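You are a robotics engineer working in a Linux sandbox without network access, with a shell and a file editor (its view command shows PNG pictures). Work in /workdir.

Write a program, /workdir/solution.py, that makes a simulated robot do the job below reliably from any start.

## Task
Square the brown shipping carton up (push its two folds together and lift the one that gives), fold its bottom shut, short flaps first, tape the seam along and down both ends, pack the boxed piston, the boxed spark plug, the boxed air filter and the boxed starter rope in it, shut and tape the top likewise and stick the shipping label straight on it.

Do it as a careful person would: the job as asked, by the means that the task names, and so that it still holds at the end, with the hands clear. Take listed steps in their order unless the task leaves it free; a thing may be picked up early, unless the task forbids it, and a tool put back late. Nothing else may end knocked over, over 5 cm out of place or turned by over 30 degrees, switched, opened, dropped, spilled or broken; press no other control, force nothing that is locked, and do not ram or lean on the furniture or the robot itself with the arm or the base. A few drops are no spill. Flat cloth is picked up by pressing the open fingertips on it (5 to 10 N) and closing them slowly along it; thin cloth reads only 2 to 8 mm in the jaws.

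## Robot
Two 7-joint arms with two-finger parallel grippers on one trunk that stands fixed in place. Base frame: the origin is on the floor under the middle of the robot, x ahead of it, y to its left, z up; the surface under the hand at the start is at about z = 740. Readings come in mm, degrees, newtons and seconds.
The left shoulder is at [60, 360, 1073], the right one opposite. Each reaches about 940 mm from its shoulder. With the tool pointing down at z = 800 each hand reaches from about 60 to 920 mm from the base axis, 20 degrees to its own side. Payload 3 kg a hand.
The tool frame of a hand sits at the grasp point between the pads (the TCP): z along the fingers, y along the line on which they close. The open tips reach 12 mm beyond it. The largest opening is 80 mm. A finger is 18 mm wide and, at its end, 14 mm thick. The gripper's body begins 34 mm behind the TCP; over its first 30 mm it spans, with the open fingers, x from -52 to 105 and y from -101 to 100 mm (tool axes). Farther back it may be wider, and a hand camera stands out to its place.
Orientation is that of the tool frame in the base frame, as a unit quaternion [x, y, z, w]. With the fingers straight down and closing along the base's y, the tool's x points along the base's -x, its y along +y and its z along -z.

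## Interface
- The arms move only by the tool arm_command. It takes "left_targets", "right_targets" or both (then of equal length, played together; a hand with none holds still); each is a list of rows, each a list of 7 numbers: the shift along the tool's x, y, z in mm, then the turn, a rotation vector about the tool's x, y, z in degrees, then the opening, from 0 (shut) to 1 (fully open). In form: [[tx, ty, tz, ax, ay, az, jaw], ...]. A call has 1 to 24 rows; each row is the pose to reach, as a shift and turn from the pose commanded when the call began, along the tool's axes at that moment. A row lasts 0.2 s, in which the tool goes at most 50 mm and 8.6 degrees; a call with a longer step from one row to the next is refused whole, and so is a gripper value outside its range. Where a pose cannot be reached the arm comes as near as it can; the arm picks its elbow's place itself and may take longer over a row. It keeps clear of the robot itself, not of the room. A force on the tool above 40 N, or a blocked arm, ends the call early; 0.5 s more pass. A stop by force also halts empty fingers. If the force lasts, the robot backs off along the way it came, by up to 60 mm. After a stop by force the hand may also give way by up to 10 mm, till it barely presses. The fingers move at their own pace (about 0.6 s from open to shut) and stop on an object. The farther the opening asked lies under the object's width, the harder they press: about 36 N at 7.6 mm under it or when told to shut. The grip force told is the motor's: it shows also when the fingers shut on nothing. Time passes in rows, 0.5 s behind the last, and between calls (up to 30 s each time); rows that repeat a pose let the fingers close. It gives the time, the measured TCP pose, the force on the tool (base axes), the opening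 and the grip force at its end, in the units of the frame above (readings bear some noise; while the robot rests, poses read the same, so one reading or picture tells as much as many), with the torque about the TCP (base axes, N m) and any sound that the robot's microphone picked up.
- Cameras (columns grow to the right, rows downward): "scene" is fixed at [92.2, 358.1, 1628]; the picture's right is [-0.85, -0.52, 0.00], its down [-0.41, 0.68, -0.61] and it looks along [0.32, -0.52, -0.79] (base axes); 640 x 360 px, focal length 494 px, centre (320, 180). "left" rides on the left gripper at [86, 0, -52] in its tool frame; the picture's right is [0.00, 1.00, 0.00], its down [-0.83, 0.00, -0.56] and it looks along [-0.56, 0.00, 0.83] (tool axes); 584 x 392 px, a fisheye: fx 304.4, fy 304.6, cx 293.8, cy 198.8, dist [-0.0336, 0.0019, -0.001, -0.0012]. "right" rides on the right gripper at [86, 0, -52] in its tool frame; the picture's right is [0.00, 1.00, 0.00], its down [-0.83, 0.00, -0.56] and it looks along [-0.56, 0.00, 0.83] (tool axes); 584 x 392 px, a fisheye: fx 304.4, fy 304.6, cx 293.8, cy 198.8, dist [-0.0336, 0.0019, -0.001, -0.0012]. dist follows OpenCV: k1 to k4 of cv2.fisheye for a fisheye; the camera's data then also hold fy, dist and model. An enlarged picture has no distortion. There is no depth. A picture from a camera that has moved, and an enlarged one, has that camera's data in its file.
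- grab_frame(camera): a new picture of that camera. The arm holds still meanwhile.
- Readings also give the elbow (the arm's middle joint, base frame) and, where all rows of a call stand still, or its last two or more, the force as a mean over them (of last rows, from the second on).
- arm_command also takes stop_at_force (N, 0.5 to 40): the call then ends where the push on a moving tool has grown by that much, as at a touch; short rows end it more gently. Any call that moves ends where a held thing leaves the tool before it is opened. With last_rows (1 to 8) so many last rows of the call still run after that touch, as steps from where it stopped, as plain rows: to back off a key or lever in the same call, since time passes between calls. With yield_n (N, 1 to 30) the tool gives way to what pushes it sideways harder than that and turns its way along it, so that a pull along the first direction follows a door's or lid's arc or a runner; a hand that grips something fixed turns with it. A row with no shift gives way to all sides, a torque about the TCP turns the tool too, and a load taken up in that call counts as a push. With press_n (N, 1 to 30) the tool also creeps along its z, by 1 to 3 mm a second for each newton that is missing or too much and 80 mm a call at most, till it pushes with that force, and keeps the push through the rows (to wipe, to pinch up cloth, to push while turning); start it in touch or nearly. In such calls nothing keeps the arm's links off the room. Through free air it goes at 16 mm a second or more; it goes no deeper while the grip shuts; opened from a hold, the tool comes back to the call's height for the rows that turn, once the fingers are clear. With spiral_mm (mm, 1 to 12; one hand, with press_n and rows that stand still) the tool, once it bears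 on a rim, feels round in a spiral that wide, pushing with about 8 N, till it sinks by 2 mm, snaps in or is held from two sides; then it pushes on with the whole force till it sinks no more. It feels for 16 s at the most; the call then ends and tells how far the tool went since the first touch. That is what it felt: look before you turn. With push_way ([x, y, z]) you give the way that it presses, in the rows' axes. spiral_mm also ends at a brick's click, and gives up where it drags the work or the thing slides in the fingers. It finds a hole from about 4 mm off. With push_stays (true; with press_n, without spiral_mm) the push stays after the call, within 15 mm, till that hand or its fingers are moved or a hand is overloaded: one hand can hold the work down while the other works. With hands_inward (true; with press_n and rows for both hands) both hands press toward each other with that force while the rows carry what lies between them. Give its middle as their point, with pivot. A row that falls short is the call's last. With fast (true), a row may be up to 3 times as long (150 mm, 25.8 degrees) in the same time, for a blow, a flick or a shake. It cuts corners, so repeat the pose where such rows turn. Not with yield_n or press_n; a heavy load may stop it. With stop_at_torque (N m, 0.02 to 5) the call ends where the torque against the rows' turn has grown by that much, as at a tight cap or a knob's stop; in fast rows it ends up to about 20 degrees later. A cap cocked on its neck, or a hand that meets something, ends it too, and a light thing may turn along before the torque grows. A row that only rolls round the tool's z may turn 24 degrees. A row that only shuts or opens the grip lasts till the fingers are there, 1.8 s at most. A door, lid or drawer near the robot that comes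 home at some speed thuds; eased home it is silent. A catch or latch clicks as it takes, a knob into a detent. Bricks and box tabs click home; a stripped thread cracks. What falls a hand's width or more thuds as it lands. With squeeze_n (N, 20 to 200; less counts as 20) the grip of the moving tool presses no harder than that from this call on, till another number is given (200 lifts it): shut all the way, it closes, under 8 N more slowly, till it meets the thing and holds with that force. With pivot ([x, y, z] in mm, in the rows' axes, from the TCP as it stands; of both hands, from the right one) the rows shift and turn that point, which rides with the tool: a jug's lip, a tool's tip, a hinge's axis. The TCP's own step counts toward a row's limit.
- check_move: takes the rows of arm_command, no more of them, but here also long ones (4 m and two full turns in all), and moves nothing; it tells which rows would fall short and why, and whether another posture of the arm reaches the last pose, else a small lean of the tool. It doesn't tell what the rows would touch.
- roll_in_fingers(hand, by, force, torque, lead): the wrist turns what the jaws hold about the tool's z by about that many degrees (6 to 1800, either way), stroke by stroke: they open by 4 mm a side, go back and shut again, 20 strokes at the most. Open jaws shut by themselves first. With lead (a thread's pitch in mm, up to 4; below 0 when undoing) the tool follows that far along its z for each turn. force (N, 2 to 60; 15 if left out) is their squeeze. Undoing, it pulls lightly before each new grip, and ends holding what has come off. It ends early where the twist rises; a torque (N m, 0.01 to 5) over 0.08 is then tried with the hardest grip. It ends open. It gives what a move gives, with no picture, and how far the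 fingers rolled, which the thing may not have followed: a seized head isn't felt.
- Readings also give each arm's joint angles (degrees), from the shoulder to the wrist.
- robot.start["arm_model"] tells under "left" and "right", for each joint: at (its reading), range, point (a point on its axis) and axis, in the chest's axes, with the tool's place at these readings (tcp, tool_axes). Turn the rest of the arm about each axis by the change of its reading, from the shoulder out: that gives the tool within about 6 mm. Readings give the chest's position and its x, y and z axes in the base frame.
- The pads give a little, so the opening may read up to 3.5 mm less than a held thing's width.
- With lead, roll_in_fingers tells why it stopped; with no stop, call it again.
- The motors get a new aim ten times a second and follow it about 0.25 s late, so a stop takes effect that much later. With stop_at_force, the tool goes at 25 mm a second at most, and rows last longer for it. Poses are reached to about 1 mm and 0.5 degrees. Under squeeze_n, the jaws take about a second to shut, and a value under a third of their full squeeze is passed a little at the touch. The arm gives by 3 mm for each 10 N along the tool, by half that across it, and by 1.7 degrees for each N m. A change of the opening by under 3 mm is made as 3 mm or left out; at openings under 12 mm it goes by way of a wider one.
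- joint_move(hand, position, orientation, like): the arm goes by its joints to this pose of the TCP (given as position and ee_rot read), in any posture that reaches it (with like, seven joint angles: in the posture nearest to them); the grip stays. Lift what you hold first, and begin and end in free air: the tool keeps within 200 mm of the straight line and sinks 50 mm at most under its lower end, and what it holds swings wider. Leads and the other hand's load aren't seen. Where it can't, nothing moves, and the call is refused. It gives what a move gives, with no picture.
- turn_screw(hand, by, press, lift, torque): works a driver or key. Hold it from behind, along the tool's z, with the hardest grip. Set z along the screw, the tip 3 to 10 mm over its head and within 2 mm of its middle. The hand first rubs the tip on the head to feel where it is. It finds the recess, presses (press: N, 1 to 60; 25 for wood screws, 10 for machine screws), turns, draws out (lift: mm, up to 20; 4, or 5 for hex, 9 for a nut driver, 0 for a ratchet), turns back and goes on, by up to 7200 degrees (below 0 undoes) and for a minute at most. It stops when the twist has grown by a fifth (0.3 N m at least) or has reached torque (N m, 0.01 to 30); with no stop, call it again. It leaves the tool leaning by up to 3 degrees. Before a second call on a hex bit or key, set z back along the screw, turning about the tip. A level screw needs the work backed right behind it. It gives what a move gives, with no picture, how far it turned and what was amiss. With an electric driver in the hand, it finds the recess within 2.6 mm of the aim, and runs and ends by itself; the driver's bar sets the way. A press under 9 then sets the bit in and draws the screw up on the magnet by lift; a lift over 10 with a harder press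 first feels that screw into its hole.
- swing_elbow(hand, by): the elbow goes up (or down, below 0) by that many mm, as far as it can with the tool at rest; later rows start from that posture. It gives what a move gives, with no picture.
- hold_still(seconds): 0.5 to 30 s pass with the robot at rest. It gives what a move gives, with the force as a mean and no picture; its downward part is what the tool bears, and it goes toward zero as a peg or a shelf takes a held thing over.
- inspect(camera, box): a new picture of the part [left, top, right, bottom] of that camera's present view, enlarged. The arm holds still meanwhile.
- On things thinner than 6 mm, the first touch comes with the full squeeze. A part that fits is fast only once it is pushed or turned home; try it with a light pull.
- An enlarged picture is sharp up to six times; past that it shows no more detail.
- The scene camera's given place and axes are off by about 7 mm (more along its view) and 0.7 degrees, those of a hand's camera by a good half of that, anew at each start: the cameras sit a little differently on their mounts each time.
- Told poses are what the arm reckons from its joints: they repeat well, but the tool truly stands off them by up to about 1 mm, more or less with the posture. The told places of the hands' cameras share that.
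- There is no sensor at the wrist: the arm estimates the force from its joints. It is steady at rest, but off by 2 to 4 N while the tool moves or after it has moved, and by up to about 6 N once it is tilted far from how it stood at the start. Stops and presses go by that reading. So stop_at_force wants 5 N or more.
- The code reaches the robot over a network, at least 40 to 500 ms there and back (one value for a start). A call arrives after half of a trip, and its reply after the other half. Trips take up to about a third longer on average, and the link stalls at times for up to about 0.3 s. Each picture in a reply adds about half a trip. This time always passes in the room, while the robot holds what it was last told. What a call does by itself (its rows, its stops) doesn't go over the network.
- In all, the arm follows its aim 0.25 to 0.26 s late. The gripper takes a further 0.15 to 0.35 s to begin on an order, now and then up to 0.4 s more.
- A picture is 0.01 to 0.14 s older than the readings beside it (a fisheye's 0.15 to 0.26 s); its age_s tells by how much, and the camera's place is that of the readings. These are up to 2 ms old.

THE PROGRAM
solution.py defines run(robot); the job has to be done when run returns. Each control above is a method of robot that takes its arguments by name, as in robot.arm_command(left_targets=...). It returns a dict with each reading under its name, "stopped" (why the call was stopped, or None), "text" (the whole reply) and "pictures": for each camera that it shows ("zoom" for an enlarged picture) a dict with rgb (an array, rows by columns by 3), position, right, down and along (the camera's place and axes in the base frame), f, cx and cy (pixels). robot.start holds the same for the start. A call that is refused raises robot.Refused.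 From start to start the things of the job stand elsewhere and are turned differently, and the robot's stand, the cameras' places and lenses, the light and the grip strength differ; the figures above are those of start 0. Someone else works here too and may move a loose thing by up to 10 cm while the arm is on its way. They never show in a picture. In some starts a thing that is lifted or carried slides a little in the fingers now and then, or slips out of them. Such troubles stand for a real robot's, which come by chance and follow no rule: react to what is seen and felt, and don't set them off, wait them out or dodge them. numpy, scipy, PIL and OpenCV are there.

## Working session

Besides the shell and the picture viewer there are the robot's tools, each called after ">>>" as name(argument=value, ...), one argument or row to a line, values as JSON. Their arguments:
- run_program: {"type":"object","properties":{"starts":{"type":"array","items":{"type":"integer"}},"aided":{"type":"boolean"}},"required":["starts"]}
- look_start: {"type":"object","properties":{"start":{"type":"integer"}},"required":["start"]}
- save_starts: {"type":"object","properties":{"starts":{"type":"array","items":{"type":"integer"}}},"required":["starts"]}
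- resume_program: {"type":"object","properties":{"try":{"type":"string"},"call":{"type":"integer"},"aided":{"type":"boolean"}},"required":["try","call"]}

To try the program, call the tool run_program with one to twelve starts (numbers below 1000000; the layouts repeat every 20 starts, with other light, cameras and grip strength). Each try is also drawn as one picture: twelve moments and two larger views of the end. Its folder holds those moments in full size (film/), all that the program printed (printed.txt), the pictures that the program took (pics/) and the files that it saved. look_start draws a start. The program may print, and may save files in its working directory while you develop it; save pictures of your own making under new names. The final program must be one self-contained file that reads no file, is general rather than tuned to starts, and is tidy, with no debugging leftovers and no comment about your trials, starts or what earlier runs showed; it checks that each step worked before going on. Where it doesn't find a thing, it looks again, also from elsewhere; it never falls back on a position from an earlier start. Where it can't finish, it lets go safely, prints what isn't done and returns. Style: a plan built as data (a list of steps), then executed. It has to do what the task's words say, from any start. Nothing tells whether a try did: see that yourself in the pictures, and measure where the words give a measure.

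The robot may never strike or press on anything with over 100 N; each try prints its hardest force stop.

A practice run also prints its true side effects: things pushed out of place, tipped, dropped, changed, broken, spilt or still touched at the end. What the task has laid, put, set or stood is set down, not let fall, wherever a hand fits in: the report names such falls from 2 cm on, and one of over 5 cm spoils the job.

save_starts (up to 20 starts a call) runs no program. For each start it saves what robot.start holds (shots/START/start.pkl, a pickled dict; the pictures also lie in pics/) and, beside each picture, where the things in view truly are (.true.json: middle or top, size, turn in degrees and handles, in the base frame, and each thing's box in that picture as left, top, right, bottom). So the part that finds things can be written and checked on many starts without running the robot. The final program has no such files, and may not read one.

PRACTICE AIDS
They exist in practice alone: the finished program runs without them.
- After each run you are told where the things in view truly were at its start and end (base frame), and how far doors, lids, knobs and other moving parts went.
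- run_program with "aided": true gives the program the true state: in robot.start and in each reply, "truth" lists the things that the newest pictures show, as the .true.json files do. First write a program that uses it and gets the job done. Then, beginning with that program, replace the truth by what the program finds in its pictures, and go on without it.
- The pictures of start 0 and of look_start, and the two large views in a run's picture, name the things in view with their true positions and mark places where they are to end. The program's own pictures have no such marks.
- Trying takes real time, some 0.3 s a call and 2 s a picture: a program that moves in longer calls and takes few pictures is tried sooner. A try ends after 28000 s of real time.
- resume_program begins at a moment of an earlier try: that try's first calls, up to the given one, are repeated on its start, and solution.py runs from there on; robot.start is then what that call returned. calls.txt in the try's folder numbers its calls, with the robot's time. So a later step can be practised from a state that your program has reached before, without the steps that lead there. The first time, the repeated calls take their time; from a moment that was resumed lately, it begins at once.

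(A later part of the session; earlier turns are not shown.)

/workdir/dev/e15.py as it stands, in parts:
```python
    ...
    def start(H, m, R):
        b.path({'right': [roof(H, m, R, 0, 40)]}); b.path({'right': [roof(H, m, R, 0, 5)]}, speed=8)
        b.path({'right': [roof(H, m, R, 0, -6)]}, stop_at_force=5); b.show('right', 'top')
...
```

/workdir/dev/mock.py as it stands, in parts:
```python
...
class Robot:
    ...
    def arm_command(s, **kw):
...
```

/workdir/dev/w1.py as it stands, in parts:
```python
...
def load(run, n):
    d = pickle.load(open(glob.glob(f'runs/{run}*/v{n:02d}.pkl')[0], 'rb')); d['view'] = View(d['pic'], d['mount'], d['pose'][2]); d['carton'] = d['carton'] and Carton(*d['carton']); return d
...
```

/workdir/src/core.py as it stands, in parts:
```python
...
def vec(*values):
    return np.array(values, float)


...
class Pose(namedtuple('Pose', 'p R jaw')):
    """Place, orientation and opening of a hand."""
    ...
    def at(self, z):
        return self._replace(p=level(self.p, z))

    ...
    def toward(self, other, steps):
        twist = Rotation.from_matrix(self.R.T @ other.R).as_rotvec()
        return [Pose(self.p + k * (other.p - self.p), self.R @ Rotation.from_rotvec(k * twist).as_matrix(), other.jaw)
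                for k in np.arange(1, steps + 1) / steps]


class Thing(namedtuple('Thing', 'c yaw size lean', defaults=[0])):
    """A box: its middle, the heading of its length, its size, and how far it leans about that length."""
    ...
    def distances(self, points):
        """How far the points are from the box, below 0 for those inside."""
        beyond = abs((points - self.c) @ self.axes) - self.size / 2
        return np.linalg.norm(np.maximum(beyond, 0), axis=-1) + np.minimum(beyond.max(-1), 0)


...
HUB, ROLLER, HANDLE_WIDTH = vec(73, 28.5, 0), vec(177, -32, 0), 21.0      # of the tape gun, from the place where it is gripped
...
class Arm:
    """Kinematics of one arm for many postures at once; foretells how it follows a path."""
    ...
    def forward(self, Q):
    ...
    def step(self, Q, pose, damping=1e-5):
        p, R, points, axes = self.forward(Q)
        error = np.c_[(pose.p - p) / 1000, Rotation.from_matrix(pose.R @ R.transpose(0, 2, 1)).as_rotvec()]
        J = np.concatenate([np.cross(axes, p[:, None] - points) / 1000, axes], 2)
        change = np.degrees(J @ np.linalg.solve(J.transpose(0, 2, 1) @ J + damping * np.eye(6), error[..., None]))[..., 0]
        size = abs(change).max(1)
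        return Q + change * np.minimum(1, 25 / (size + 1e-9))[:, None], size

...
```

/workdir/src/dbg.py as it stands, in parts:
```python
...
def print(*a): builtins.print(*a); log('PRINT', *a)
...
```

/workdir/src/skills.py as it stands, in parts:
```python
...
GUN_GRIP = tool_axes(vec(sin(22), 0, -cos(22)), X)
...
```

```bash
cd /workdir && cut -c1-200 runs/057*/log.txt | awk '/== 7 /{p=1} /== 8 /{exit} p' | awk '/hold_shut/{p=1} p' | head -42; ls runs/058_start218; cat tmp/mont.py
```

```text
  . #162 hold_shut+6 | r z1047 d[-0.8 -0.2 -0.2] F[ 2.  -0.6 -2.2] w21.8
  . #163 ready+23 | l z1089 d[-0.1 -0.5 -0.4] F[ 0.3  1.5 -0.7] w79.9 | r z1048 d[-1.   0.4  0. ] F[ 2.2  0.7 -2.2] w21.8
  . #164 hold_shut+9 | l z1030 d[1.5 0.3 0.3] F[-0.9 -1.6 -0.1] w79.9 | r z1048 d[-0.7  0.3  0. ] F[ 1.6  0.7 -1.8] w21.8
  . #166 hold_shut+11 | l z949 d[ 0.3 -0.6  3.2] F[-0.5 -3.1  7.2] w25.9 | r z1048 d[-0.6  0.1  0. ] F[ 1.6  0.2 -2.2] w21.8
  . #167 hold_shut+12 | l z943 d[ 1.  -0.9 11.6] F[-2.2  0.7 19.3] w25.9 | r z1048 d[-0.8  0.3  0. ] F[ 1.7  0.2 -2.2] w21.8
  . #168 roll_tape+3 | l z943 d[ 1.  -1.  11.6] F[-2.2  0.9 19.6] w25.9 | r z1060 d[-0.7  0.6  0.5] F[ 0.6  1.7 -3.3] w21.8
  . #169 bear+7 | l z943 d[ 1.1 -1.  11.6] F[-1.9  0.5 19.2] w25.9 | r z1059 d[ 0.5  0.2 -0.2] F[ 0.3  2.3 -1.9] w21.8
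  . #170 bear+7 | l z943 d[ 1.1 -1.  11.6] F[-2.   0.3 19.4] w25.9 | r z1059 d[ 0.7  0.1 -0.2] F[ 1.3  2.1 -1.9] w21.8
  . #171 bear+7 | l z943 d[ 1.1 -1.  11.6] F[-1.7  0.5 19.1] w25.9 | r z1059 d[ 0.7  0.2 -0.4] F[ 3.   3.7 -2.1] w21.8
  . #172 bear+7 | l z943 d[ 1.1 -1.  11.6] F[-2.2  0.3 19.4] w25.9 | r z1059 d[ 0.4  0.5 -0.2] F[ 3.4  4.2 -2.8] w21.8
   > #173 heard: rip, rip, rip
  . #173 roll_tape+7 | l z943 d[ 1.  -1.1 11.6] F[-1.8  0.6 19.9] w25.9 | r z1116 d[0.5 0.9 1. ] F[ 2.6  5.4 -2.1] w22.2
  . #174 roll_tape+8 | l z943 d[ 0.9 -1.  11.6] F[-1.5  0.8 19.5] w25.9 | r z1121 d[0.5 2.1 4.3] F[3.4 7.  7.8] w22.2
   > #175 heard: rip
  . #175 bear+7 | l z943 d[ 1.  -1.  11.6] F[-1.1  0.5 19.1] w25.9 | r z1120 d[0.1 0.3 3.6] F[2.1 4.3 6.4] w21.8
  . #176 roll_tape+10 | l z951 d[-0.9 -0.7 -0.5] F[-1.2 -0.5  1.8] w30.3 | r z1120 d[ 0.3 -0.   3.6] F[0.9 2.5 7.8] w21.8
  . #177 roll_tape+11 | l z943 d[ 0.  -1.4 11.7] F[-1.2  0.7 22.2] w30.3 | r z1120 d[ 0.3 -0.   3.5] F[1.8 2.1 7.2] w21.8
   > #178 heard: rip, rip, rip, rip
   > #179 heard: rip
  . #179 roll_tape+12 | l z943 d[ 0.2 -1.6 11.7] F[-0.6 -0.2 22.1] w30.3 | r z1123 d[0.4 0.8 3.6] F[ 2.3  3.  10.3] w21.8
  . #180 roll_tape+13 | l z943 d[ 0.3 -1.7 11.7] F[-0.4  0.4 22.4] w30.3 | r z1047 d[-0.6 -0.7  0.5] F[0.5 4.8 3.5] w21.8
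  . #181 roll_tape+14 | l z943 d[ 0.4 -1.7 11.7] F[-1.  -0.7 22.8] w30.3 | r z1019 d[-0.4 -0.2 -1. ] F[ 1.7 -0.5 -1.8] w21.8
  . #182 bear+7 | l z943 d[ 0.4 -1.7 11.7] F[-1.1 -0.3 23.2] w30.3 | r z1021 d[0.8 0.1 0.7] F[ 2.7 -0.3 -3. ] w21.8
  . #183 bear+7 | l z943 d[ 0.5 -1.8 11.7] F[-0.5 -0.6 22.6] w30.3 | r z1021 d[ 1.  -0.2  0.4] F[ 2.8 -0.3 -2.4] w21.8
   > #184 heard: rip
  . #184 bear+7 | l z943 d[ 0.4 -1.7 11.4] F[-0.9 -0.7 23.3] w30.3 | r z1021 d[ 0.  -2.3  1. ] F[-1.5 -4.4  0.1] w21.8
  . #185 bear+7 | l z943 d[ 0.4 -1.7 11.4] F[-0.4 -0.5 22.9] w30.3 | r z1006 d[ 0.1 -1.9  0.4] F[-0.6 -3.9  1. ] w21.8
   > #186 heard: rip
  . #186 roll_tape+19 | l z943 d[ 0.4 -1.7 11.4] F[-0.5 -0.3 23.1] w30.3 | r z992 d[ 0.3 -2.   1. ] F[-1.4 -4.2  1.3] w21.8
  . #187 roll_tape+22 | l z943 d[ 0.2 -1.6 11.4] F[-1.2 -0.1 23.3] w30.3 | r z1021 d[ 0.8 -1.3  0.2] F[ 0.   0.4 -4.2] w21.8
  . #188 roll_tape+22 | l z943 d[ 0.3 -1.7 11.4] F[ 0.  -0.3 23.2] w30.3 | r z1033 d[ 0.8 -0.3  0.5] F[ 0.  -0.6 -2.6] w21.8
   > #189 heard: snap
  . #189 roll_tape+22 | l z943 d[ 0.3 -1.6 11.4] F[-0.8  0.5 23.8] w30.3 | r z1038 d[-0.2 -0.2  0.7] F[ 1.2  0.1 -3.4] w21.8
  . #190 roll_tape+25 | l z943 d[ 0.3 -1.7 11.4] F[-1.   0.2 24.1] w30.3 | r z1038 d[ 0.5 -0.   0.5] F[ 2.9  5.1 -2.9] w21.8
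  . #191 roll_tape+26 | l z943 d[ 0.2 -1.6 11.4] F[-0.2 -1.5 22.2] w30.3 | r z1166 d[ 0.5 -0.8  1.1] F[ 2.2  1.4 -3.4] w21.8
  . #192 withdraw+1 | r z1165 d[ 0.5 -0.6  1. ] F[ 1.4  2.9 -2.7] w21.8
   jm left [ 11. -33.  -2. 142.  -1.  71.  10.]
  . #194 ready+23 | r z1165 d[ 0.5 -0.6  1. ] F[ 1.5  1.2 -2.5] w21.8
  . #195 ready+23 | r z1165 d[0.6 0.5 1. ] F[ 1.1  3.  -2.7] w21.8
  . #196 put_back+4 | r z804 d[ 1.  -0.1  0. ] F[ 1.8  1.5 -1. ] w21.8
  . #197 put_back+5 | r z769 d[0. 0. 0.] F[0.4 2.3 0.3] w21.8
  . #198 put_back+6 | r z769 d[0.1 0.  0.1] F[0.4 2.5 2.4] w45.9
calls.txt
film
film.png
hold_shut18.png
log.txt
pics
printed.txt
roll_tape18.png
s00.pkl
s01.pkl
s02.pkl
s03.pkl
s04.pkl
s05.pkl
s06.pkl
s07.pkl
s08.pkl
solution.py
take_gun18.png
v01.pkl
v02.pkl
v03.pkl
v04.pkl
v05.pkl
v06.pkl
v07.pkl
v08.pkl
v09.pkl
v10.pkl
v11.pkl
v12.pkl
v13.pkl
v14.pkl
v15.pkl
v16.pkl
v17.pkl
v18.pkl
v19.pkl
v20.pkl
v21.pkl
v22.pkl
v23.pkl
v24.pkl
v25.pkl
v26.pkl
v27.pkl
v28.pkl
v29.pkl
v30.pkl
v31.pkl
v32.pkl
w_hold_shut18.pkl
w_roll_tape18.pkl
w_take_gun18.pkl
from PIL import Image, ImageDraw
import sys
def mont(files,out,cols=3,scale=1.0,labels=None):
    ims=[Image.open(f).convert('RGB') for f in files]
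    w=max(i.width for i in ims);h=max(i.height for i in ims)
    w=int(w*scale);h=int(h*scale)
    rows=(len(ims)+cols-1)//cols
    M=Image.new('RGB',(w*cols,h*rows))
    for k,i in enumerate(ims):
        i=i.resize((int(i.width*scale),int(i.height*scale)),Image.LANCZOS)
        d=ImageDraw.Draw(i); d.text((3,3),labels[k] if labels else files[k].split('/')[-1],fill=(255,255,0))
        M.paste(i,((k%cols)*w,(k//cols)*h))
    M.save(out)
if __name__=='__main__':
    mont(sys.argv[4:],sys.argv[1],int(sys.argv[2]),float(sys.argv[3]))
```

```bash
cd /workdir && for r in 218 219 202 207; do grep -h 'v16 \|v17 carton' runs/058_start$r/log.txt; done; python3 tmp/mont.py tmp/a.png 3 0.8 runs/058_start218/{take_gun18,hold_shut18,roll_tape18}.png runs/058_start219/{take_gun18,hold_shut18}.png runs/058_start202/hold_shut18.png; sed -n 150,170p runs/058_start218/calls.txt | cut -c1-200
```

```text
   v16 carton .23,.95/.31,1.00 [ 509.3 -178.4] 245.0 err [0.8 2.6] -0.0 skew -2 [ 80. 104.  45.  43.] |  -115 90 bb=44 fb=44 lb=89 lw=88 rb=89 2s
   v16 carton .24,.95/.32,1.00 [ 500.1 -188.5] 241.7 err [-2.9  0.2] -0.3 skew -2 [80. 91. 45. 44.] |  -118 90 bb=44 fb=44 lb=88 lw=88 rb=88 rw=88 1s
   v16 carton .23,.95/.27,1.00 [ 436.8 -199.4] 253.9 err [-2.7  0.1] -0.1 skew -3 [80. 80. 46. 42.] |  -106 90 bb=44 fb=44 lb=88 lw=88 rb=89 1s
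   v16 carton .25,.95/.32,1.00 [ 523.6 -176.5] 239.5 err [-2.4  0.5] -0.5 skew -1 [ 80. 110.  46.  44.] |  -120 90 bb=44 fb=43 lb=88 lw=89 rb=88 2s
150 341.2 s arm_command
151 344.6 s arm_command
152 346.9 s arm_command
153 352.4 s arm_command
154 353.4 s arm_command
155 355.5 s arm_command
156 355.7 s grab_frame
157 357.2 s arm_command
158 358.5 s arm_command
159 359.4 s arm_command
160 360.4 s arm_command
161 361.3 s arm_command
162 365.6 s arm_command
163 366.8 s arm_command
164 368.7 s arm_command
165 372.4 s arm_command
166 375.1 s arm_command
167 380.7 s arm_command
168 382.8 s arm_command
169 388.3 s arm_command
170 392.2 s arm_command
```

View /workdir/tmp/a.png

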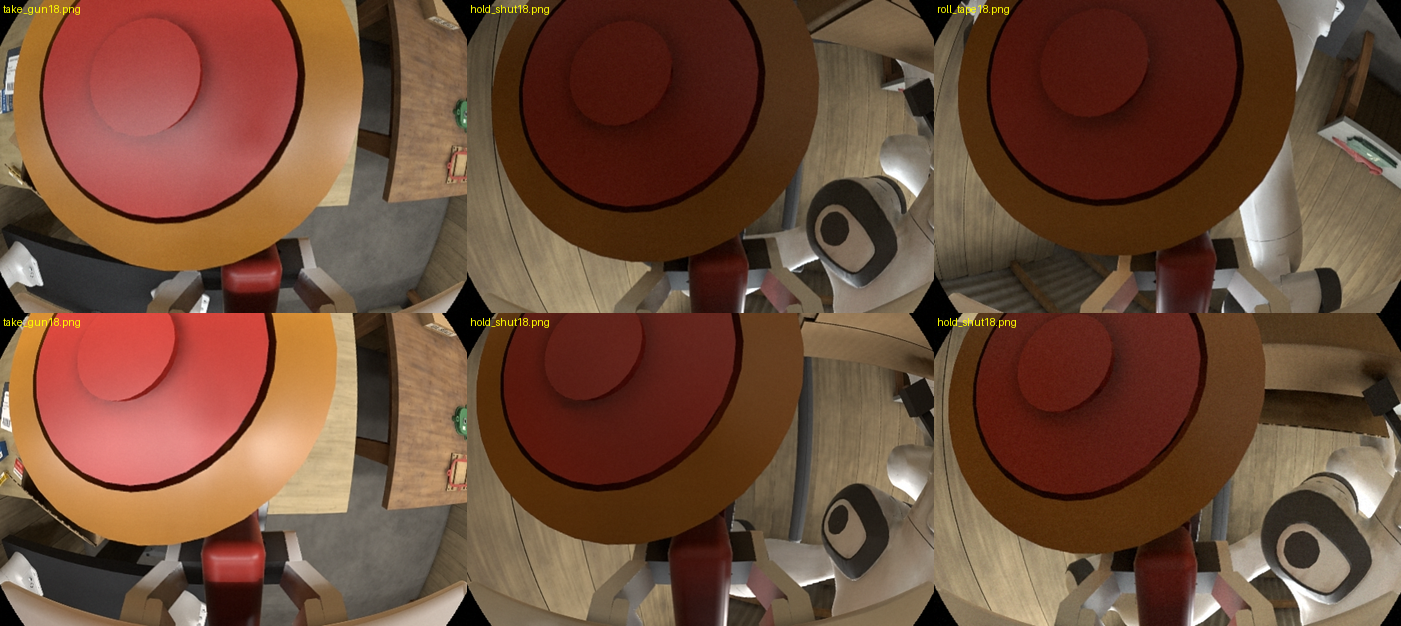

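```bash
cd /workdir && ls runs/058_start202/film; cut -c1-200 runs/058_start202/log.txt | awk '/== 7 /{p=1} /== 8 /{exit} p' | head -24; cut -c1-200 runs/058_start219/log.txt | awk '/== 7 /{p=1} /== 8 /{exit} p' | head -22; sed -n 148,166p runs/058_start202/calls.txt
```

```text
00_0s.png
01_32s.png
02_73s.png
03_97s.png
04_130s.png
05_165s.png
06_195s.png
07_246s.png
08_309s.png
09_382s.png
10_473s.png
11_567s.png
== 7 tape the bottom [320s] #139 real 310
   v17 gun .73,1.00 [ 406.8 -525. ] 1.3 err [-0.7 -0.9] -0.7 0s
   jm right [  40.  -77.  -51.  150.  -56.   76. -164.]
  . #145 grasp+3 | r z839 d[-0.1  0.3 -0.3] F[-1.   0.4 -0.5] w46.0
   v18 gun .70,1.00 [ 407.8 -520.6] 1.3 err [0.3 3.6] -0.7 0s
  . #148 grasp+7 | r z800 d[ 0.3 -0.4  0.6] F[-1.7  0.1 -0.8] w46.0
  . #149 grasp+8 | r z769 d[0.2 0.5 0.4] F[ 0.2 -0.1 -0.2] w46.0
  . #150 grasp+9 | r z770 d[-0.   0.5  0.5] F[-0.1  0.6  0.9] w22.0
  . #151 grasp+11 | r z789 d[-0.5 -0.5 -0.4] F[-0.6 -1.5 -5. ] w22.0
  . #152 take_gun+6 | r z829 d[-0.4 -0.1  0.2] F[-0.2 -0.6 -5.3] w22.0
  . #153 take_gun+7 | r z1211 d[-0.1 -0.5  0.9] F[-0.8 -0.4 -5. ] w22.0
   MOVED red tape gun [ 444. -506.  769.] [445.0, -508.0, 1209.0] 1.0 3
   gun in hand (array([38.7, 16.5, -1.9]), 1.0, 3)
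   REFUSED joint_move it found no way there; nothing moved
   jm right [-12. -28. -10. 138.  -5.  70. -19.]
   jm right [-46.  44. 100. 108.  24.  97. -99.]
  . #158 hold_shut+6 | r z1047 d[-0.2  0.  -0.5] F[ 0.7  2.8 -3.1] w21.8
  . #159 ready+23 | l z1090 d[1.7 2.  1. ] F[ 0.2 -0.2 -0.2] w80.0 | r z1047 d[-0.2 -0.3 -0.1] F[ 0.1  4.  -4. ] w21.8
  . #160 hold_shut+9 | l z1030 d[3.  3.8 0.6] F[-1.5 -0.5 -0.9] w80.0 | r z1048 d[-0.5 -0.4  0. ] F[-0.5  4.6 -4.8] w21.8
  . #162 hold_shut+11 | l z947 d[-0.7 -0.2  1.6] F[-1.   0.7  3.6] w27.0 | r z1048 d[-0.3 -0.3  0. ] F[-0.1  5.2 -5.1] w21.8
  . #163 hold_shut+12 | l z934 d[-1.6 -0.2  2.5] F[-0.8 -1.5  5.2] w27.0 | r z1048 d[-0.3 -0.3  0. ] F[-0.2  5.3 -5.2] w21.8
   MOVED red tape gun [ 445. -508. 1209.] [493.0, 2.0, 1009.0] 167.0 94
   gun in hand (array([38.5, 17.4, -1.5]), 167.0, 94)
  . #165 roll_tape+3 | l z934 d[-1.3 -0.1  2.4] F[-0.5 -0.9  4.9] w27.0 | r z1060 d[0.3 0.1 0.2] F[ 0.3  3.9 -4.9] w21.8
== 7 tape the bottom [308s] #133 real 304
   v17 gun .75,1.00 [ 555.3 -525.8] 1.2 err [-2.2 -1.6] -0.8 0s
   jm right [  64.  -61.  -66.  130.  -60.   67. -160.]
  . #139 grasp+3 | r z839 d[-0.1  0.1  0. ] F[-1.6 -2.1  1.3] w45.6
   v18 gun .62,1.00 [ 561.5 -525.3] 0.7 err [ 4.  -1.1] -1.3 0s
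  . #142 grasp+7 | r z799 d[ 0.2 -0.1  0.3] F[-0.5  0.   1.2] w45.6
  . #143 grasp+8 | r z769 d[ 0.1 -0.3  0. ] F[-0.2 -2.6  0.3] w45.6
  . #144 grasp+9 | r z769 d[ 0.1 -0.2  0.2] F[-1.  -2.3  0.1] w21.8
  . #145 grasp+11 | r z789 d[-0.5 -0.7 -0.2] F[-0.4 -0.1 -6. ] w21.8
  . #146 take_gun+6 | r z829 d[-0.2 -0.2 -0.3] F[-0.7  1.8 -4.5] w21.8
  . #147 take_gun+7 | r z1210 d[-0.4 -0.4  0.2] F[ 1.3 -1.8 -4. ] w21.8
   MOVED red tape gun [ 594. -506.  769.] [593.0, -508.0, 1210.0] 1.0 0
   gun in hand (array([38.5, 17.4, -0.1]), 1.0, 0)
   jm right [ -33.   39.   82.   91.   28.   97. -100.]
  . #150 hold_shut+6 | r z1048 d[0.2 0.2 0.5] F[-1.5 -0.4 -3.7] w21.8
  . #151 ready+23 | l z1090 d[-1.5  0.6 -0. ] F[-1.3  1.1  0.9] w79.6 | r z1048 d[-0.1  0.2  0.2] F[-1.2 -1.1 -4.6] w21.8
  . #152 hold_shut+9 | l z1030 d[-2.5 -0.1  0.1] F[-1.1  1.5 -0.9] w79.6 | r z1048 d[-0.1  0.2  0.2] F[-0.7 -2.3 -7.1] w21.8
  . #154 hold_shut+11 | l z949 d[ 0.6 -0.2  3.9] F[-1.1  1.4  7.5] w26.4 | r z1048 d[-0.2  0.3  0.3] F[-0.7 -2.3 -7.4] w21.8
  . #155 hold_shut+12 | l z943 d[ 1.3 -0.2 11.6] F[-1.   3.5 20.5] w26.2 | r z1048 d[-0.6  0.2  0.5] F[-0.9 -2.3 -7.4] w21.8
   MOVED red tape gun [ 593. -508. 1210.] [598.0, -4.0, 1009.0] 175.0 90
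   gun in hand (array([39. , 17.1, -0.7]), 175.0, 90)
  . #157 roll_tape+3 | l z943 d[ 0.4 -1.7 11.8] F[-0.9 -0.1 19.8] w26.2 | r z1060 d[-0.7  1.8  0.1] F[ 2.2  3.4 -4.5] w22.0
148 339.0 s arm_command
149 341.0 s arm_command
150 343.5 s arm_command
151 345.1 s arm_command
152 346.8 s arm_command
153 350.7 s arm_command
154 350.9 s grab_frame
155 356.4 s joint_move
156 361.9 s joint_move
157 365.4 s arm_command
158 369.8 s arm_command
159 372.0 s arm_command
160 377.6 s arm_command
161 378.5 s arm_command
162 380.6 s arm_command
163 380.9 s grab_frame
164 382.4 s arm_command
165 383.7 s arm_command
166 384.7 s arm_command
```

View /workdir/runs/058_start202/film.png

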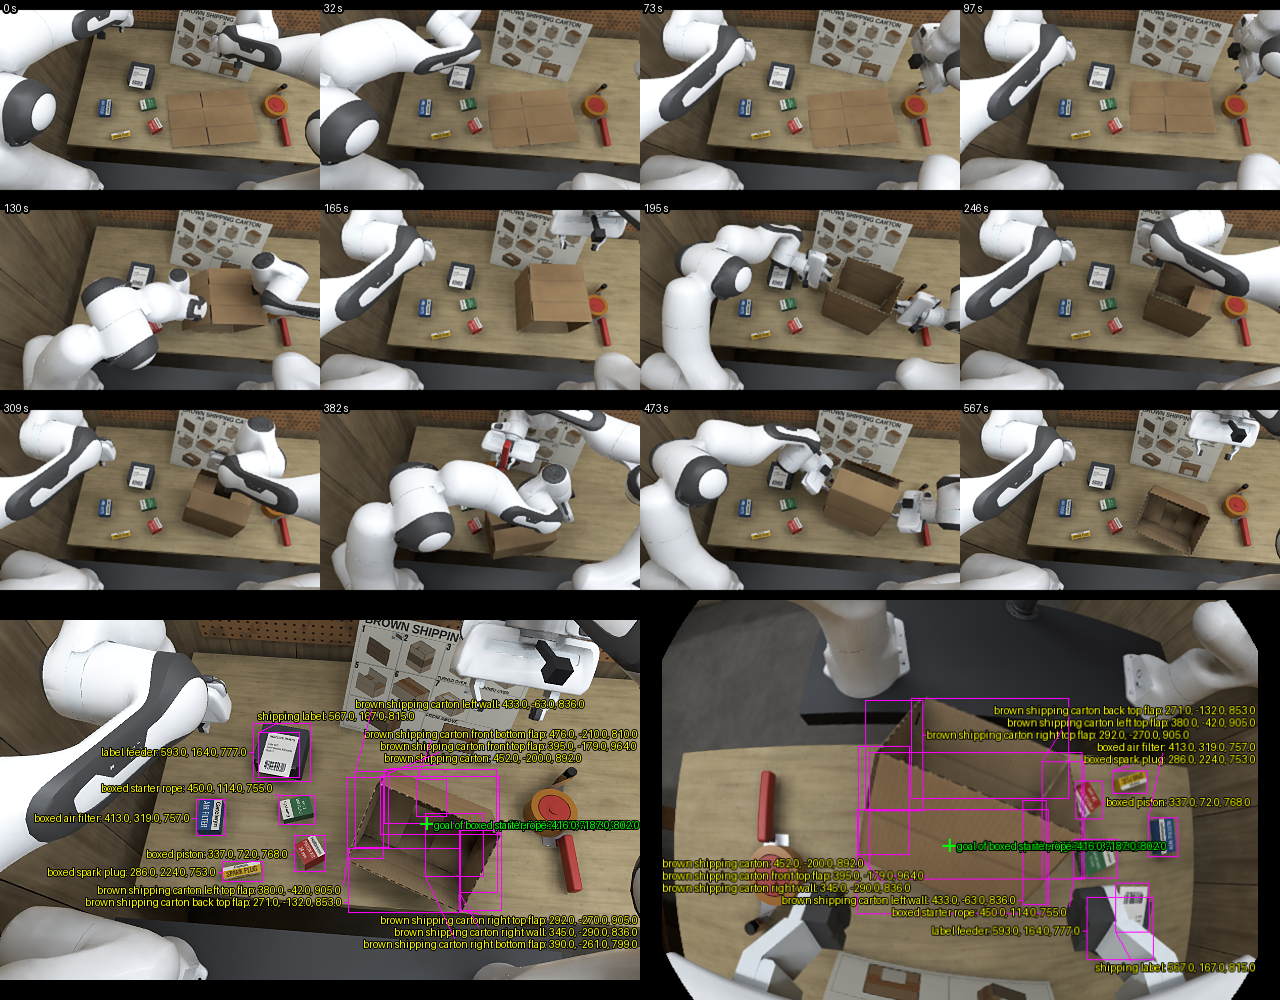

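```bash
cd /workdir && cat > tmp/sw.py <<'EOF'
import pickle
for f in ('core', 'view', 'find', 'skills'): exec(open(f'/workdir/src/{f}.py').read())
np.set_printoptions(precision=0, suppress=True, linewidth=200)
st = pickle.load(open('/workdir/shots/2/start.pkl', 'rb')); arm = Arm(st, 'right')
def raised(q, z):
    Q = vec(*q)[None]; p, R = arm.forward(Q)[:2]; a = Pose(p[0], R[0], 0)
    for pose in a.toward(a.at(z), 10):
        for _ in range(3): Q = arm.step(Q, pose)[0]
    return Q[0]
def sweep(a, b, c, yaw):
    box = Thing(vec(*c, 740 + 124), yaw, vec(247, 177, 248))
    Q = vec(*a) + np.linspace(0, 1, 15)[:, None] * (vec(*b) - vec(*a)); p, R = arm.forward(Q)[:2]
    for pi, Ri in zip(p, R):
        tip = pi + Ri @ GUN_GRIP.T @ ROLLER; print(pi, tip, box.distances(tip[None])[0].round() - 26)
print('219'); sweep(raised([64, -61, -66, 130, -60, 67, -160], 1210), [-33, 39, 82, 91, 28, 97, -100], (500, -188), 242)
print('202'); sweep([-12, -28, -10, 138, -5, 70, -19], [-46, 44, 100, 108, 24, 97, -99], (437, -199), 254)
EOF
python3 tmp/sw.py; cp solution.py tmp/sol_keep.py; cat > solution.py <<'EOF'
def run(robot):
    r = robot.arm_command(left_targets=[[0,0,0,0,0,0,0]]*8, right_targets=[[0,0,0,0,0,0,0]]*8)
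    print('grip', r['left_finger_force'], r['right_finger_force'])
    raise SystemExit
EOF
```

```text
219
[ 552. -526. 1210.] [ 730. -554. 1209.] 347.0
[ 531. -504. 1279.] [ 704. -551. 1287.] 384.0
[ 515. -460. 1326.] [ 683. -522. 1340.] 403.0
[ 507. -403. 1349.] [ 672. -475. 1364.] 402.0
[ 508. -340. 1347.] [ 668. -420. 1359.] 381.0
[ 513. -276. 1323.] [ 670. -363. 1326.] 341.0
[ 518. -217. 1283.] [ 672. -309. 1271.] 281.0
[ 519. -163. 1233.] [ 667. -261. 1201.] 207.0
[ 514. -115. 1182.] [ 651. -217. 1126.] 124.0
[ 502.  -72. 1139.] [ 623. -176. 1057.] 44.0
[ 484.  -33. 1112.] [ 584. -134. 1002.] -12.0
[ 465.    1. 1107.] [539. -91. 972.] -42.0
[ 449.   28. 1128.] [493. -50. 972.] -30.0
[ 440.   40. 1175.] [ 454.  -15. 1005.] 12.0
[ 440.   32. 1245.] [ 426.    6. 1068.] 80.0
202
[ 429. -521. 1126.] [ 265. -488. 1061.] 189.0
[ 450. -484. 1108.] [ 277. -480. 1057.] 177.0
[ 466. -445. 1085.] [ 292. -469. 1050.] 160.0
[ 478. -401. 1060.] [ 307. -454. 1038.] 139.0
[ 483. -355. 1035.] [ 322. -434. 1022.] 112.0
[ 482. -306. 1012.] [ 336. -410. 1003.] 82.0
[ 476. -255.  996.] [ 348. -381.  984.] 50.0
[ 463. -204.  987.] [ 356. -346.  965.] 15.0
[ 447. -154.  989.] [ 360. -306.  949.] -25.0
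[ 428. -107. 1002.] [ 361. -261.  939.] -58.0
[ 408.  -64. 1027.] [ 358. -212.  938.] -42.0
[ 387.  -30. 1065.] [ 351. -161.  948.] -22.0
[ 367.   -5. 1115.] [ 343. -111.  971.] 0.0
[ 349.    7. 1173.] [ 332.  -65. 1009.] 28.0
[ 332.    4. 1239.] [ 321.  -27. 1062.] 77.0
```

```bash
cd /workdir && python3 - <<'EOF'
import pickle, numpy as np
from PIL import Image
ims = []
for r, v in (('218', 17), ('218', 18), ('207', 18)):
    d = pickle.load(open(f'runs/058_start{r}/v{v}.pkl', 'rb')); im = Image.fromarray(d['pic']['rgb'])
    if v == 17: im = im.crop((200, 120, 400, 300)).resize((584, 526), Image.LANCZOS)
    ims.append(im)
M = Image.new('RGB', (584 * 3, 526))
for i, im in enumerate(ims): M.paste(im, (584 * i, 0))
M.save('tmp/a.png')
EOF
ls dev runs | head -100; grep -o '"name": "red tape gun".\{0,600\}' shots/0/pics/*scene.true.json | head -3; python3 -c "
import json,glob
d=json.load(open(glob.glob('shots/0/pics/*scene.true.json')[0])); d=d['things'] if isinstance(d,dict) else d
print([t for t in d if 'gun' in t['name']])"
```

```text
dev:
base.py
coll.py
e1.py
e10.py
e11.py
e12.py
e13.py
e14.py
e15.py
e16.py
e17.py
e2.py
e3.py
e4.py
e5.py
e6.py
e7.py
e8.py
e9.py
extra.json
geo.py
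kin.py
lg
lib2.py
mall
mk.sh
mock.py
mockeyes.py
model.py
mv
pik.py
plan.py
sq.py
t1.py
t2.py
t3.py
t4.py
t5.py
t6.py
v1.py
v2.py
v3.py
v4.py
v5.py
v6.py
v7.py
v8.py
v9.py
vlib.py
w1.py
w2.py
w3.py
w4.py
w5.py
w6.py

runs:
002_start1
003_start1
004_start1
005_start13
006_start13
007_start13
008_start13
009_start13
010_start13
011_start13
012_start13
013_start13
014_start33
014_start53
015_start33
016_start33
017_start33
018_start33
019_start33
020_start33
021_start33
022_start33
023_start33
024_start33
025_start33
026_start33
027_start33
028_start3
029_start3
030_start3
031_start3
032_start3
033_start3
034_start3
035_start3
036_start3
037_start3
038_start3
039_start3
040_start3
041_start3
042_start3
[]
```

View /workdir/tmp/a.png

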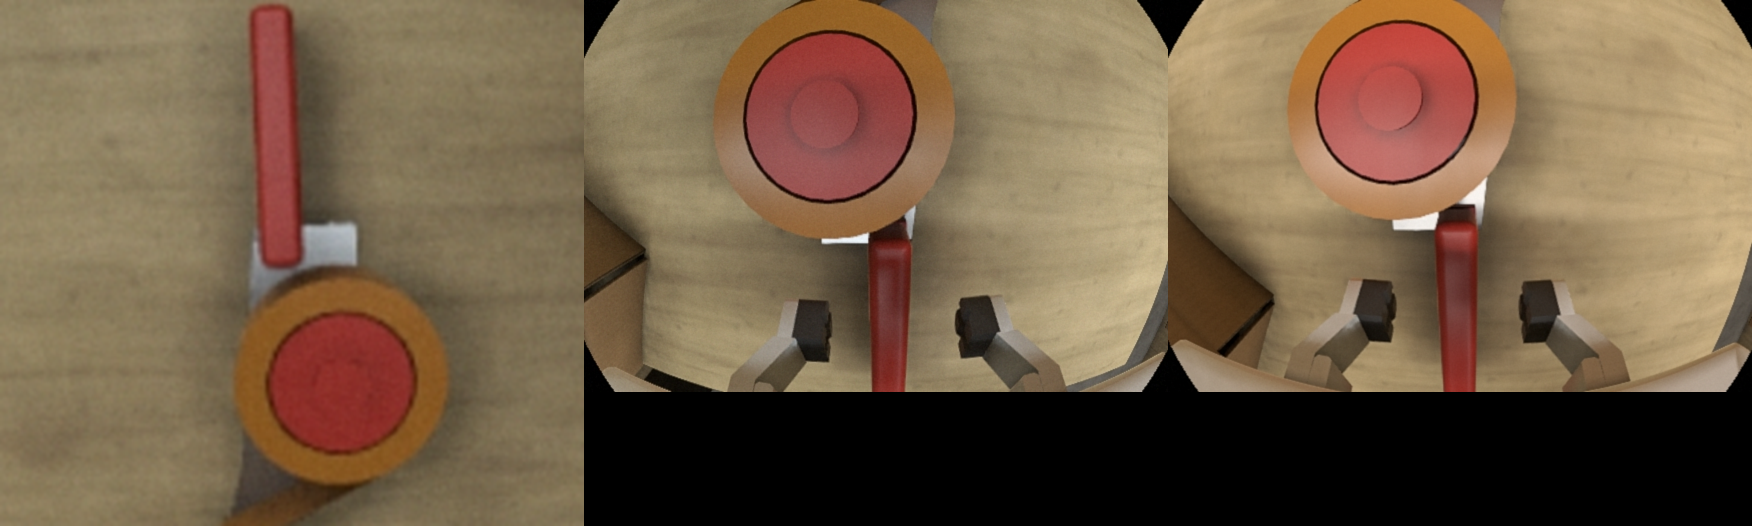

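```bash
cd /workdir && sed -i '/SystemExit/d' solution.py && cat solution.py
```

```text
def run(robot):
    r = robot.arm_command(left_targets=[[0,0,0,0,0,0,0]]*8, right_targets=[[0,0,0,0,0,0,0]]*8)
    print('grip', r['left_finger_force'], r['right_finger_force'])
```

>>> run_program(
  starts=[218,219,202,207,3,33,100,101,104,105,106,108],
  aided=true,
)

```text
start 218: the program ran to its end; ended at 3 s after 1 calls; force stops 0; side effects: none; picture: runs/059_start218/film.png
truly, at the start (base frame, mm): brown shipping carton middle [547.0, -132.0, 742.0], turned -78.0 degrees; boxed piston middle [510.0, 48.0, 768.0], turned 49.0 degrees; brown shipping carton inside top [504.0, -141.0, 828.0], turned -78.0 degrees; boxed spark plug middle [432.0, 210.0, 753.0], turned 66.0 degrees; boxed air filter middle [686.0, 247.0, 757.0], turned 5.0 degrees; boxed starter rope middle [636.0, 109.0, 755.0], turned -129.0 degrees; shipping label middle [752.0, 130.0, 815.0], turned -95.0 degrees; brown shipping carton back wall middle [582.0, -298.0, 752.0], turned to 178.0 degrees (shut 90.0, open 0.0); brown shipping carton back bottom flap middle [491.0, -317.0, 752.0], turned to 0.0 degrees (shut 90.0, open 0.0); brown shipping carton back top flap middle [674.0, -278.0, 752.0], turned to 0.0 degrees (shut 90.0, open 0.0); label feeder middle [778.0, 127.0, 777.0], turned -95.0 degrees; red tape gun middle [594.0, -506.0, 769.0], turned 2.0 degrees; brown shipping carton front bottom flap middle [455.0, -151.0, 742.0], turned to 0.0 degrees (shut 90.0, open 0.0); brown shipping carton left wall middle [540.0, -97.0, 749.0], turned to 2.0 degrees (shut 90.0, open 0.0); brown shipping carton front top flap middle [639.0, -112.0, 742.0], turned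 to 0.0 degrees (shut 90.0, open 0.0); brown shipping carton left bottom flap middle [452.0, -116.0, 749.0], turned to 0.0 degrees (shut 90.0, open 0.0)
truly, at the end (base frame, mm): brown shipping carton middle [547.0, -132.0, 742.0], turned -78.0 degrees; boxed piston middle [510.0, 48.0, 768.0], turned 49.0 degrees; brown shipping carton inside top [504.0, -141.0, 828.0], turned -78.0 degrees; boxed spark plug middle [432.0, 210.0, 753.0], turned 66.0 degrees; boxed air filter middle [686.0, 247.0, 757.0], turned 5.0 degrees; boxed starter rope middle [636.0, 109.0, 755.0], turned -129.0 degrees; shipping label middle [752.0, 130.0, 815.0], turned -95.0 degrees; brown shipping carton back wall middle [582.0, -298.0, 752.0], turned to 178.0 degrees (shut 90.0, open 0.0); brown shipping carton back bottom flap middle [491.0, -317.0, 752.0], turned to 0.0 degrees (shut 90.0, open 0.0); brown shipping carton back top flap middle [674.0, -278.0, 752.0], turned to 0.0 degrees (shut 90.0, open 0.0); label feeder middle [778.0, 127.0, 777.0], turned -95.0 degrees; red tape gun middle [594.0, -506.0, 769.0], turned 2.0 degrees; brown shipping carton front bottom flap middle [455.0, -151.0, 742.0], turned to 0.0 degrees (shut 90.0, open 0.0); brown shipping carton left wall middle [540.0, -97.0, 749.0], turned to 2.0 degrees (shut 90.0, open 0.0); brown shipping carton front top flap middle [639.0, -112.0, 742.0], turned to 0.0 degrees (shut 90.0, open 0.0); brown shipping carton left bottom flap middle [452.0, -116.0, 749.0], turned to 0.0 degrees (shut 90.0, open 0.0)
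truly, parts that move: brown shipping carton back wall turns from 90 (shut) to 0 (open) degrees: 178 at the start, 178 to 178 on the way, 178 at the end; brown shipping carton back bottom flap turns from 90 (shut) to 0 (open) degrees: 0 at the start, 0 to 0 on the way, 0 at the end; brown shipping carton back top flap turns from 90 (shut) to 0 (open) degrees: 0 at the start, 0 to 0 on the way, 0 at the end; brown shipping carton front bottom flap turns from 90 (shut) to 0 (open) degrees: 0 at the start, 0 to 0 on the way, 0 at the end; brown shipping carton left wall turns from 90 (shut) to 0 (open) degrees: 2 at the start, 2 to 2 on the way, 2 at the end; brown shipping carton front top flap turns from 90 (shut) to 0 (open) degrees: 0 at the start, 0 to 0 on the way, 0 at the end; brown shipping carton left bottom flap turns from 90 (shut) to 0 (open) degrees: 0 at the start, 0 to 0 on the way, 0 at the end
grip 18.2 17.9

start 219: the program ran to its end; ended at 3 s after 1 calls; force stops 0; side effects: none; picture: runs/059_start219/film.png
truly, at the start (base frame, mm): brown shipping carton middle [625.0, -93.0, 742.0], turned -107.0 degrees; boxed piston middle [496.0, 128.0, 768.0], turned 58.0 degrees; brown shipping carton inside top [582.0, -80.0, 828.0], turned -107.0 degrees; boxed spark plug middle [448.0, 313.0, 753.0], turned -64.0 degrees; boxed air filter middle [547.0, 308.0, 757.0], turned 109.0 degrees; boxed starter rope middle [579.0, 135.0, 755.0], turned -175.0 degrees; shipping label middle [676.0, 148.0, 815.0], turned -105.0 degrees; carton leaflet middle [869.0, -179.0, 873.0], turned -100.0 degrees; brown shipping carton front top flap middle [715.0, -120.0, 742.0], turned to 0.0 degrees (shut 90.0, open 0.0); brown shipping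 carton left top flap middle [721.0, -85.0, 749.0], turned to 0.0 degrees (shut 90.0, open 0.0); brown shipping carton left wall middle [635.0, -59.0, 749.0], turned to 2.0 degrees (shut 90.0, open 0.0); brown shipping carton back top flap middle [666.0, -282.0, 752.0], turned to 0.0 degrees (shut 90.0, open 0.0); brown shipping carton back wall middle [576.0, -256.0, 752.0], turned to 178.0 degrees (shut 90.0, open 0.0); brown shipping carton right top flap middle [652.0, -315.0, 745.0], turned to -0.0 degrees (shut 90.0, open 0.0); brown shipping carton right wall middle [566.0, -289.0, 745.0], turned to 2.0 degrees (shut 90.0, open 0.0); brown shipping carton left bottom flap middle [549.0, -33.0, 749.0], turned to 0.0 degrees (shut 90.0, open 0.0)
truly, at the end (base frame, mm): brown shipping carton middle [625.0, -93.0, 742.0], turned -107.0 degrees; boxed piston middle [496.0, 128.0, 768.0], turned 58.0 degrees; brown shipping carton inside top [582.0, -80.0, 828.0], turned -107.0 degrees; boxed spark plug middle [448.0, 313.0, 753.0], turned -64.0 degrees; boxed air filter middle [547.0, 308.0, 757.0], turned 109.0 degrees; boxed starter rope middle [579.0, 135.0, 755.0], turned -175.0 degrees; shipping label middle [676.0, 148.0, 815.0], turned -105.0 degrees; carton leaflet middle [869.0, -179.0, 873.0], turned -100.0 degrees; brown shipping carton front top flap middle [715.0, -120.0, 742.0], turned to 0.0 degrees (shut 90.0, open 0.0); brown shipping carton left top flap middle [721.0, -85.0, 749.0], turned to 0.0 degrees (shut 90.0, open 0.0); brown shipping carton left wall middle [635.0, -59.0, 749.0], turned to 2.0 degrees (shut 90.0, open 0.0); brown shipping carton back top flap middle [666.0, -282.0, 752.0], turned to 0.0 degrees (shut 90.0, open 0.0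); brown shipping carton back wall middle [576.0, -256.0, 752.0], turned to 178.0 degrees (shut 90.0, open 0.0); brown shipping carton right top flap middle [652.0, -315.0, 745.0], turned to -0.0 degrees (shut 90.0, open 0.0); brown shipping carton right wall middle [566.0, -289.0, 745.0], turned to 2.0 degrees (shut 90.0, open 0.0); brown shipping carton left bottom flap middle [549.0, -33.0, 749.0], turned to 0.0 degrees (shut 90.0, open 0.0)
truly, parts that move: brown shipping carton front top flap turns from 90 (shut) to 0 (open) degrees: 0 at the start, 0 to 0 on the way, 0 at the end; brown shipping carton left top flap turns from 90 (shut) to 0 (open) degrees: 0 at the start, 0 to 0 on the way, 0 at the end; brown shipping carton left wall turns from 90 (shut) to 0 (open) degrees: 2 at the start, 2 to 2 on the way, 2 at the end; brown shipping carton back top flap turns from 90 (shut) to 0 (open) degrees: 0 at the start, 0 to 0 on the way, 0 at the end; brown shipping carton back wall turns from 90 (shut) to 0 (open) degrees: 178 at the start, 178 to 178 on the way, 178 at the end; brown shipping carton right top flap turns from 90 (shut) to 0 (open) degrees: -0 at the start, -0 to -0 on the way, -0 at the end; brown shipping carton right wall turns from 90 (shut) to 0 (open) degrees: 2 at the start, 2 to 2 on the way, 2 at the end; brown shipping carton left bottom flap turns from 90 (shut) to 0 (open) degrees: 0 at the start, 0 to 0 on the way, 0 at the end
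grip 22.9 22.6

start 202: the program ran to its end; ended at 3 s after 1 calls; force stops 0; side effects: none; picture: runs/059_start202/film.png
truly, at the start (base frame, mm): brown shipping carton middle [400.0, -113.0, 742.0], turned -81.0 degrees; boxed piston middle [337.0, 72.0, 768.0], turned -147.0 degrees; brown shipping carton inside top [356.0, -120.0, 828.0], turned -81.0 degrees; boxed spark plug middle [286.0, 224.0, 753.0], turned -74.0 degrees; boxed air filter middle [413.0, 319.0, 757.0], turned -176.0 degrees; boxed starter rope middle [450.0, 114.0, 755.0], turned 18.0 degrees; shipping label middle [567.0, 167.0, 815.0], turned -97.0 degrees; carton leaflet middle [759.0, -203.0, 873.0], turned -102.0 degrees; brown shipping carton back top flap middle [519.0, -266.0, 752.0], turned to 0.0 degrees (shut 90.0, open 0.0); brown shipping carton back wall middle [426.0, -280.0, 752.0], turned to 178.0 degrees (shut 90.0, open 0.0); brown shipping carton front top flap middle [492.0, -98.0, 742.0], turned to 0.0 degrees (shut 90.0, open 0.0); label feeder middle [593.0, 164.0, 777.0], turned -97.0 degrees; brown shipping carton left top flap middle [483.0, -64.0, 749.0], turned to 0.0 degrees (shut 90.0, open 0.0); brown shipping carton left wall middle [394.0, -78.0, 749.0], turned to 2.0 degrees (shut 90.0, open 0.0); brown shipping carton back bottom flap middle [334.0, -295.0, 752.0], turned to 0.0 degrees (shut 90.0, open 0.0); red tape gun middle [444.0, -506.0, 769.0], turned 2.0 degrees
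truly, at the end (base frame, mm): brown shipping carton middle [400.0, -113.0, 742.0], turned -81.0 degrees; boxed piston middle [337.0, 72.0, 768.0], turned -147.0 degrees; brown shipping carton inside top [356.0, -120.0, 828.0], turned -81.0 degrees; boxed spark plug middle [286.0, 224.0, 753.0], turned -74.0 degrees; boxed air filter middle [413.0, 319.0, 757.0], turned -176.0 degrees; boxed starter rope middle [450.0, 114.0, 755.0], turned 18.0 degrees; shipping label middle [567.0, 167.0, 815.0], turned -97.0 degrees; carton leaflet middle [759.0, -203.0, 873.0], turned -102.0 degrees; brown shipping carton back top flap middle [519.0, -266.0, 752.0], turned to 0.0 degrees (shut 90.0, open 0.0); brown shipping carton back wall middle [426.0, -280.0, 752.0], turned to 178.0 degrees (shut 90.0, open 0.0); brown shipping carton front top flap middle [492.0, -98.0, 742.0], turned to 0.0 degrees (shut 90.0, open 0.0); label feeder middle [593.0, 164.0, 777.0], turned -97.0 degrees; brown shipping carton left top flap middle [483.0, -64.0, 749.0], turned to 0.0 degrees (shut 90.0, open 0.0); brown shipping carton left wall middle [394.0, -78.0, 749.0], turned to 2.0 degrees (shut 90.0, open 0.0); brown shipping carton back bottom flap middle [334.0, -295.0, 752.0], turned to 0.0 degrees (shut 90.0, open 0.0); red tape gun middle [444.0, -506.0, 769.0], turned 2.0 degrees
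truly, parts that move: brown shipping carton back top flap turns from 90 (shut) to 0 (open) degrees: 0 at the start, 0 to 0 on the way, 0 at the end; brown shipping carton back wall turns from 90 (shut) to 0 (open) degrees: 178 at the start, 178 to 178 on the way, 178 at the end; brown shipping carton front top flap turns from 90 (shut) to 0 (open) degrees: 0 at the start, 0 to 0 on the way, 0 at the end; brown shipping carton left top flap turns from 90 (shut) to 0 (open) degrees: 0 at the start, 0 to 0 on the way, 0 at the end; brown shipping carton left wall turns from 90 (shut) to 0 (open) degrees: 2 at the start, 2 to 2 on the way, 2 at the end; brown shipping carton back bottom flap turns from 90 (shut) to 0 (open) degrees: 0 at the start, 0 to 0 on the way, 0 at the end
grip 15.4 17.0

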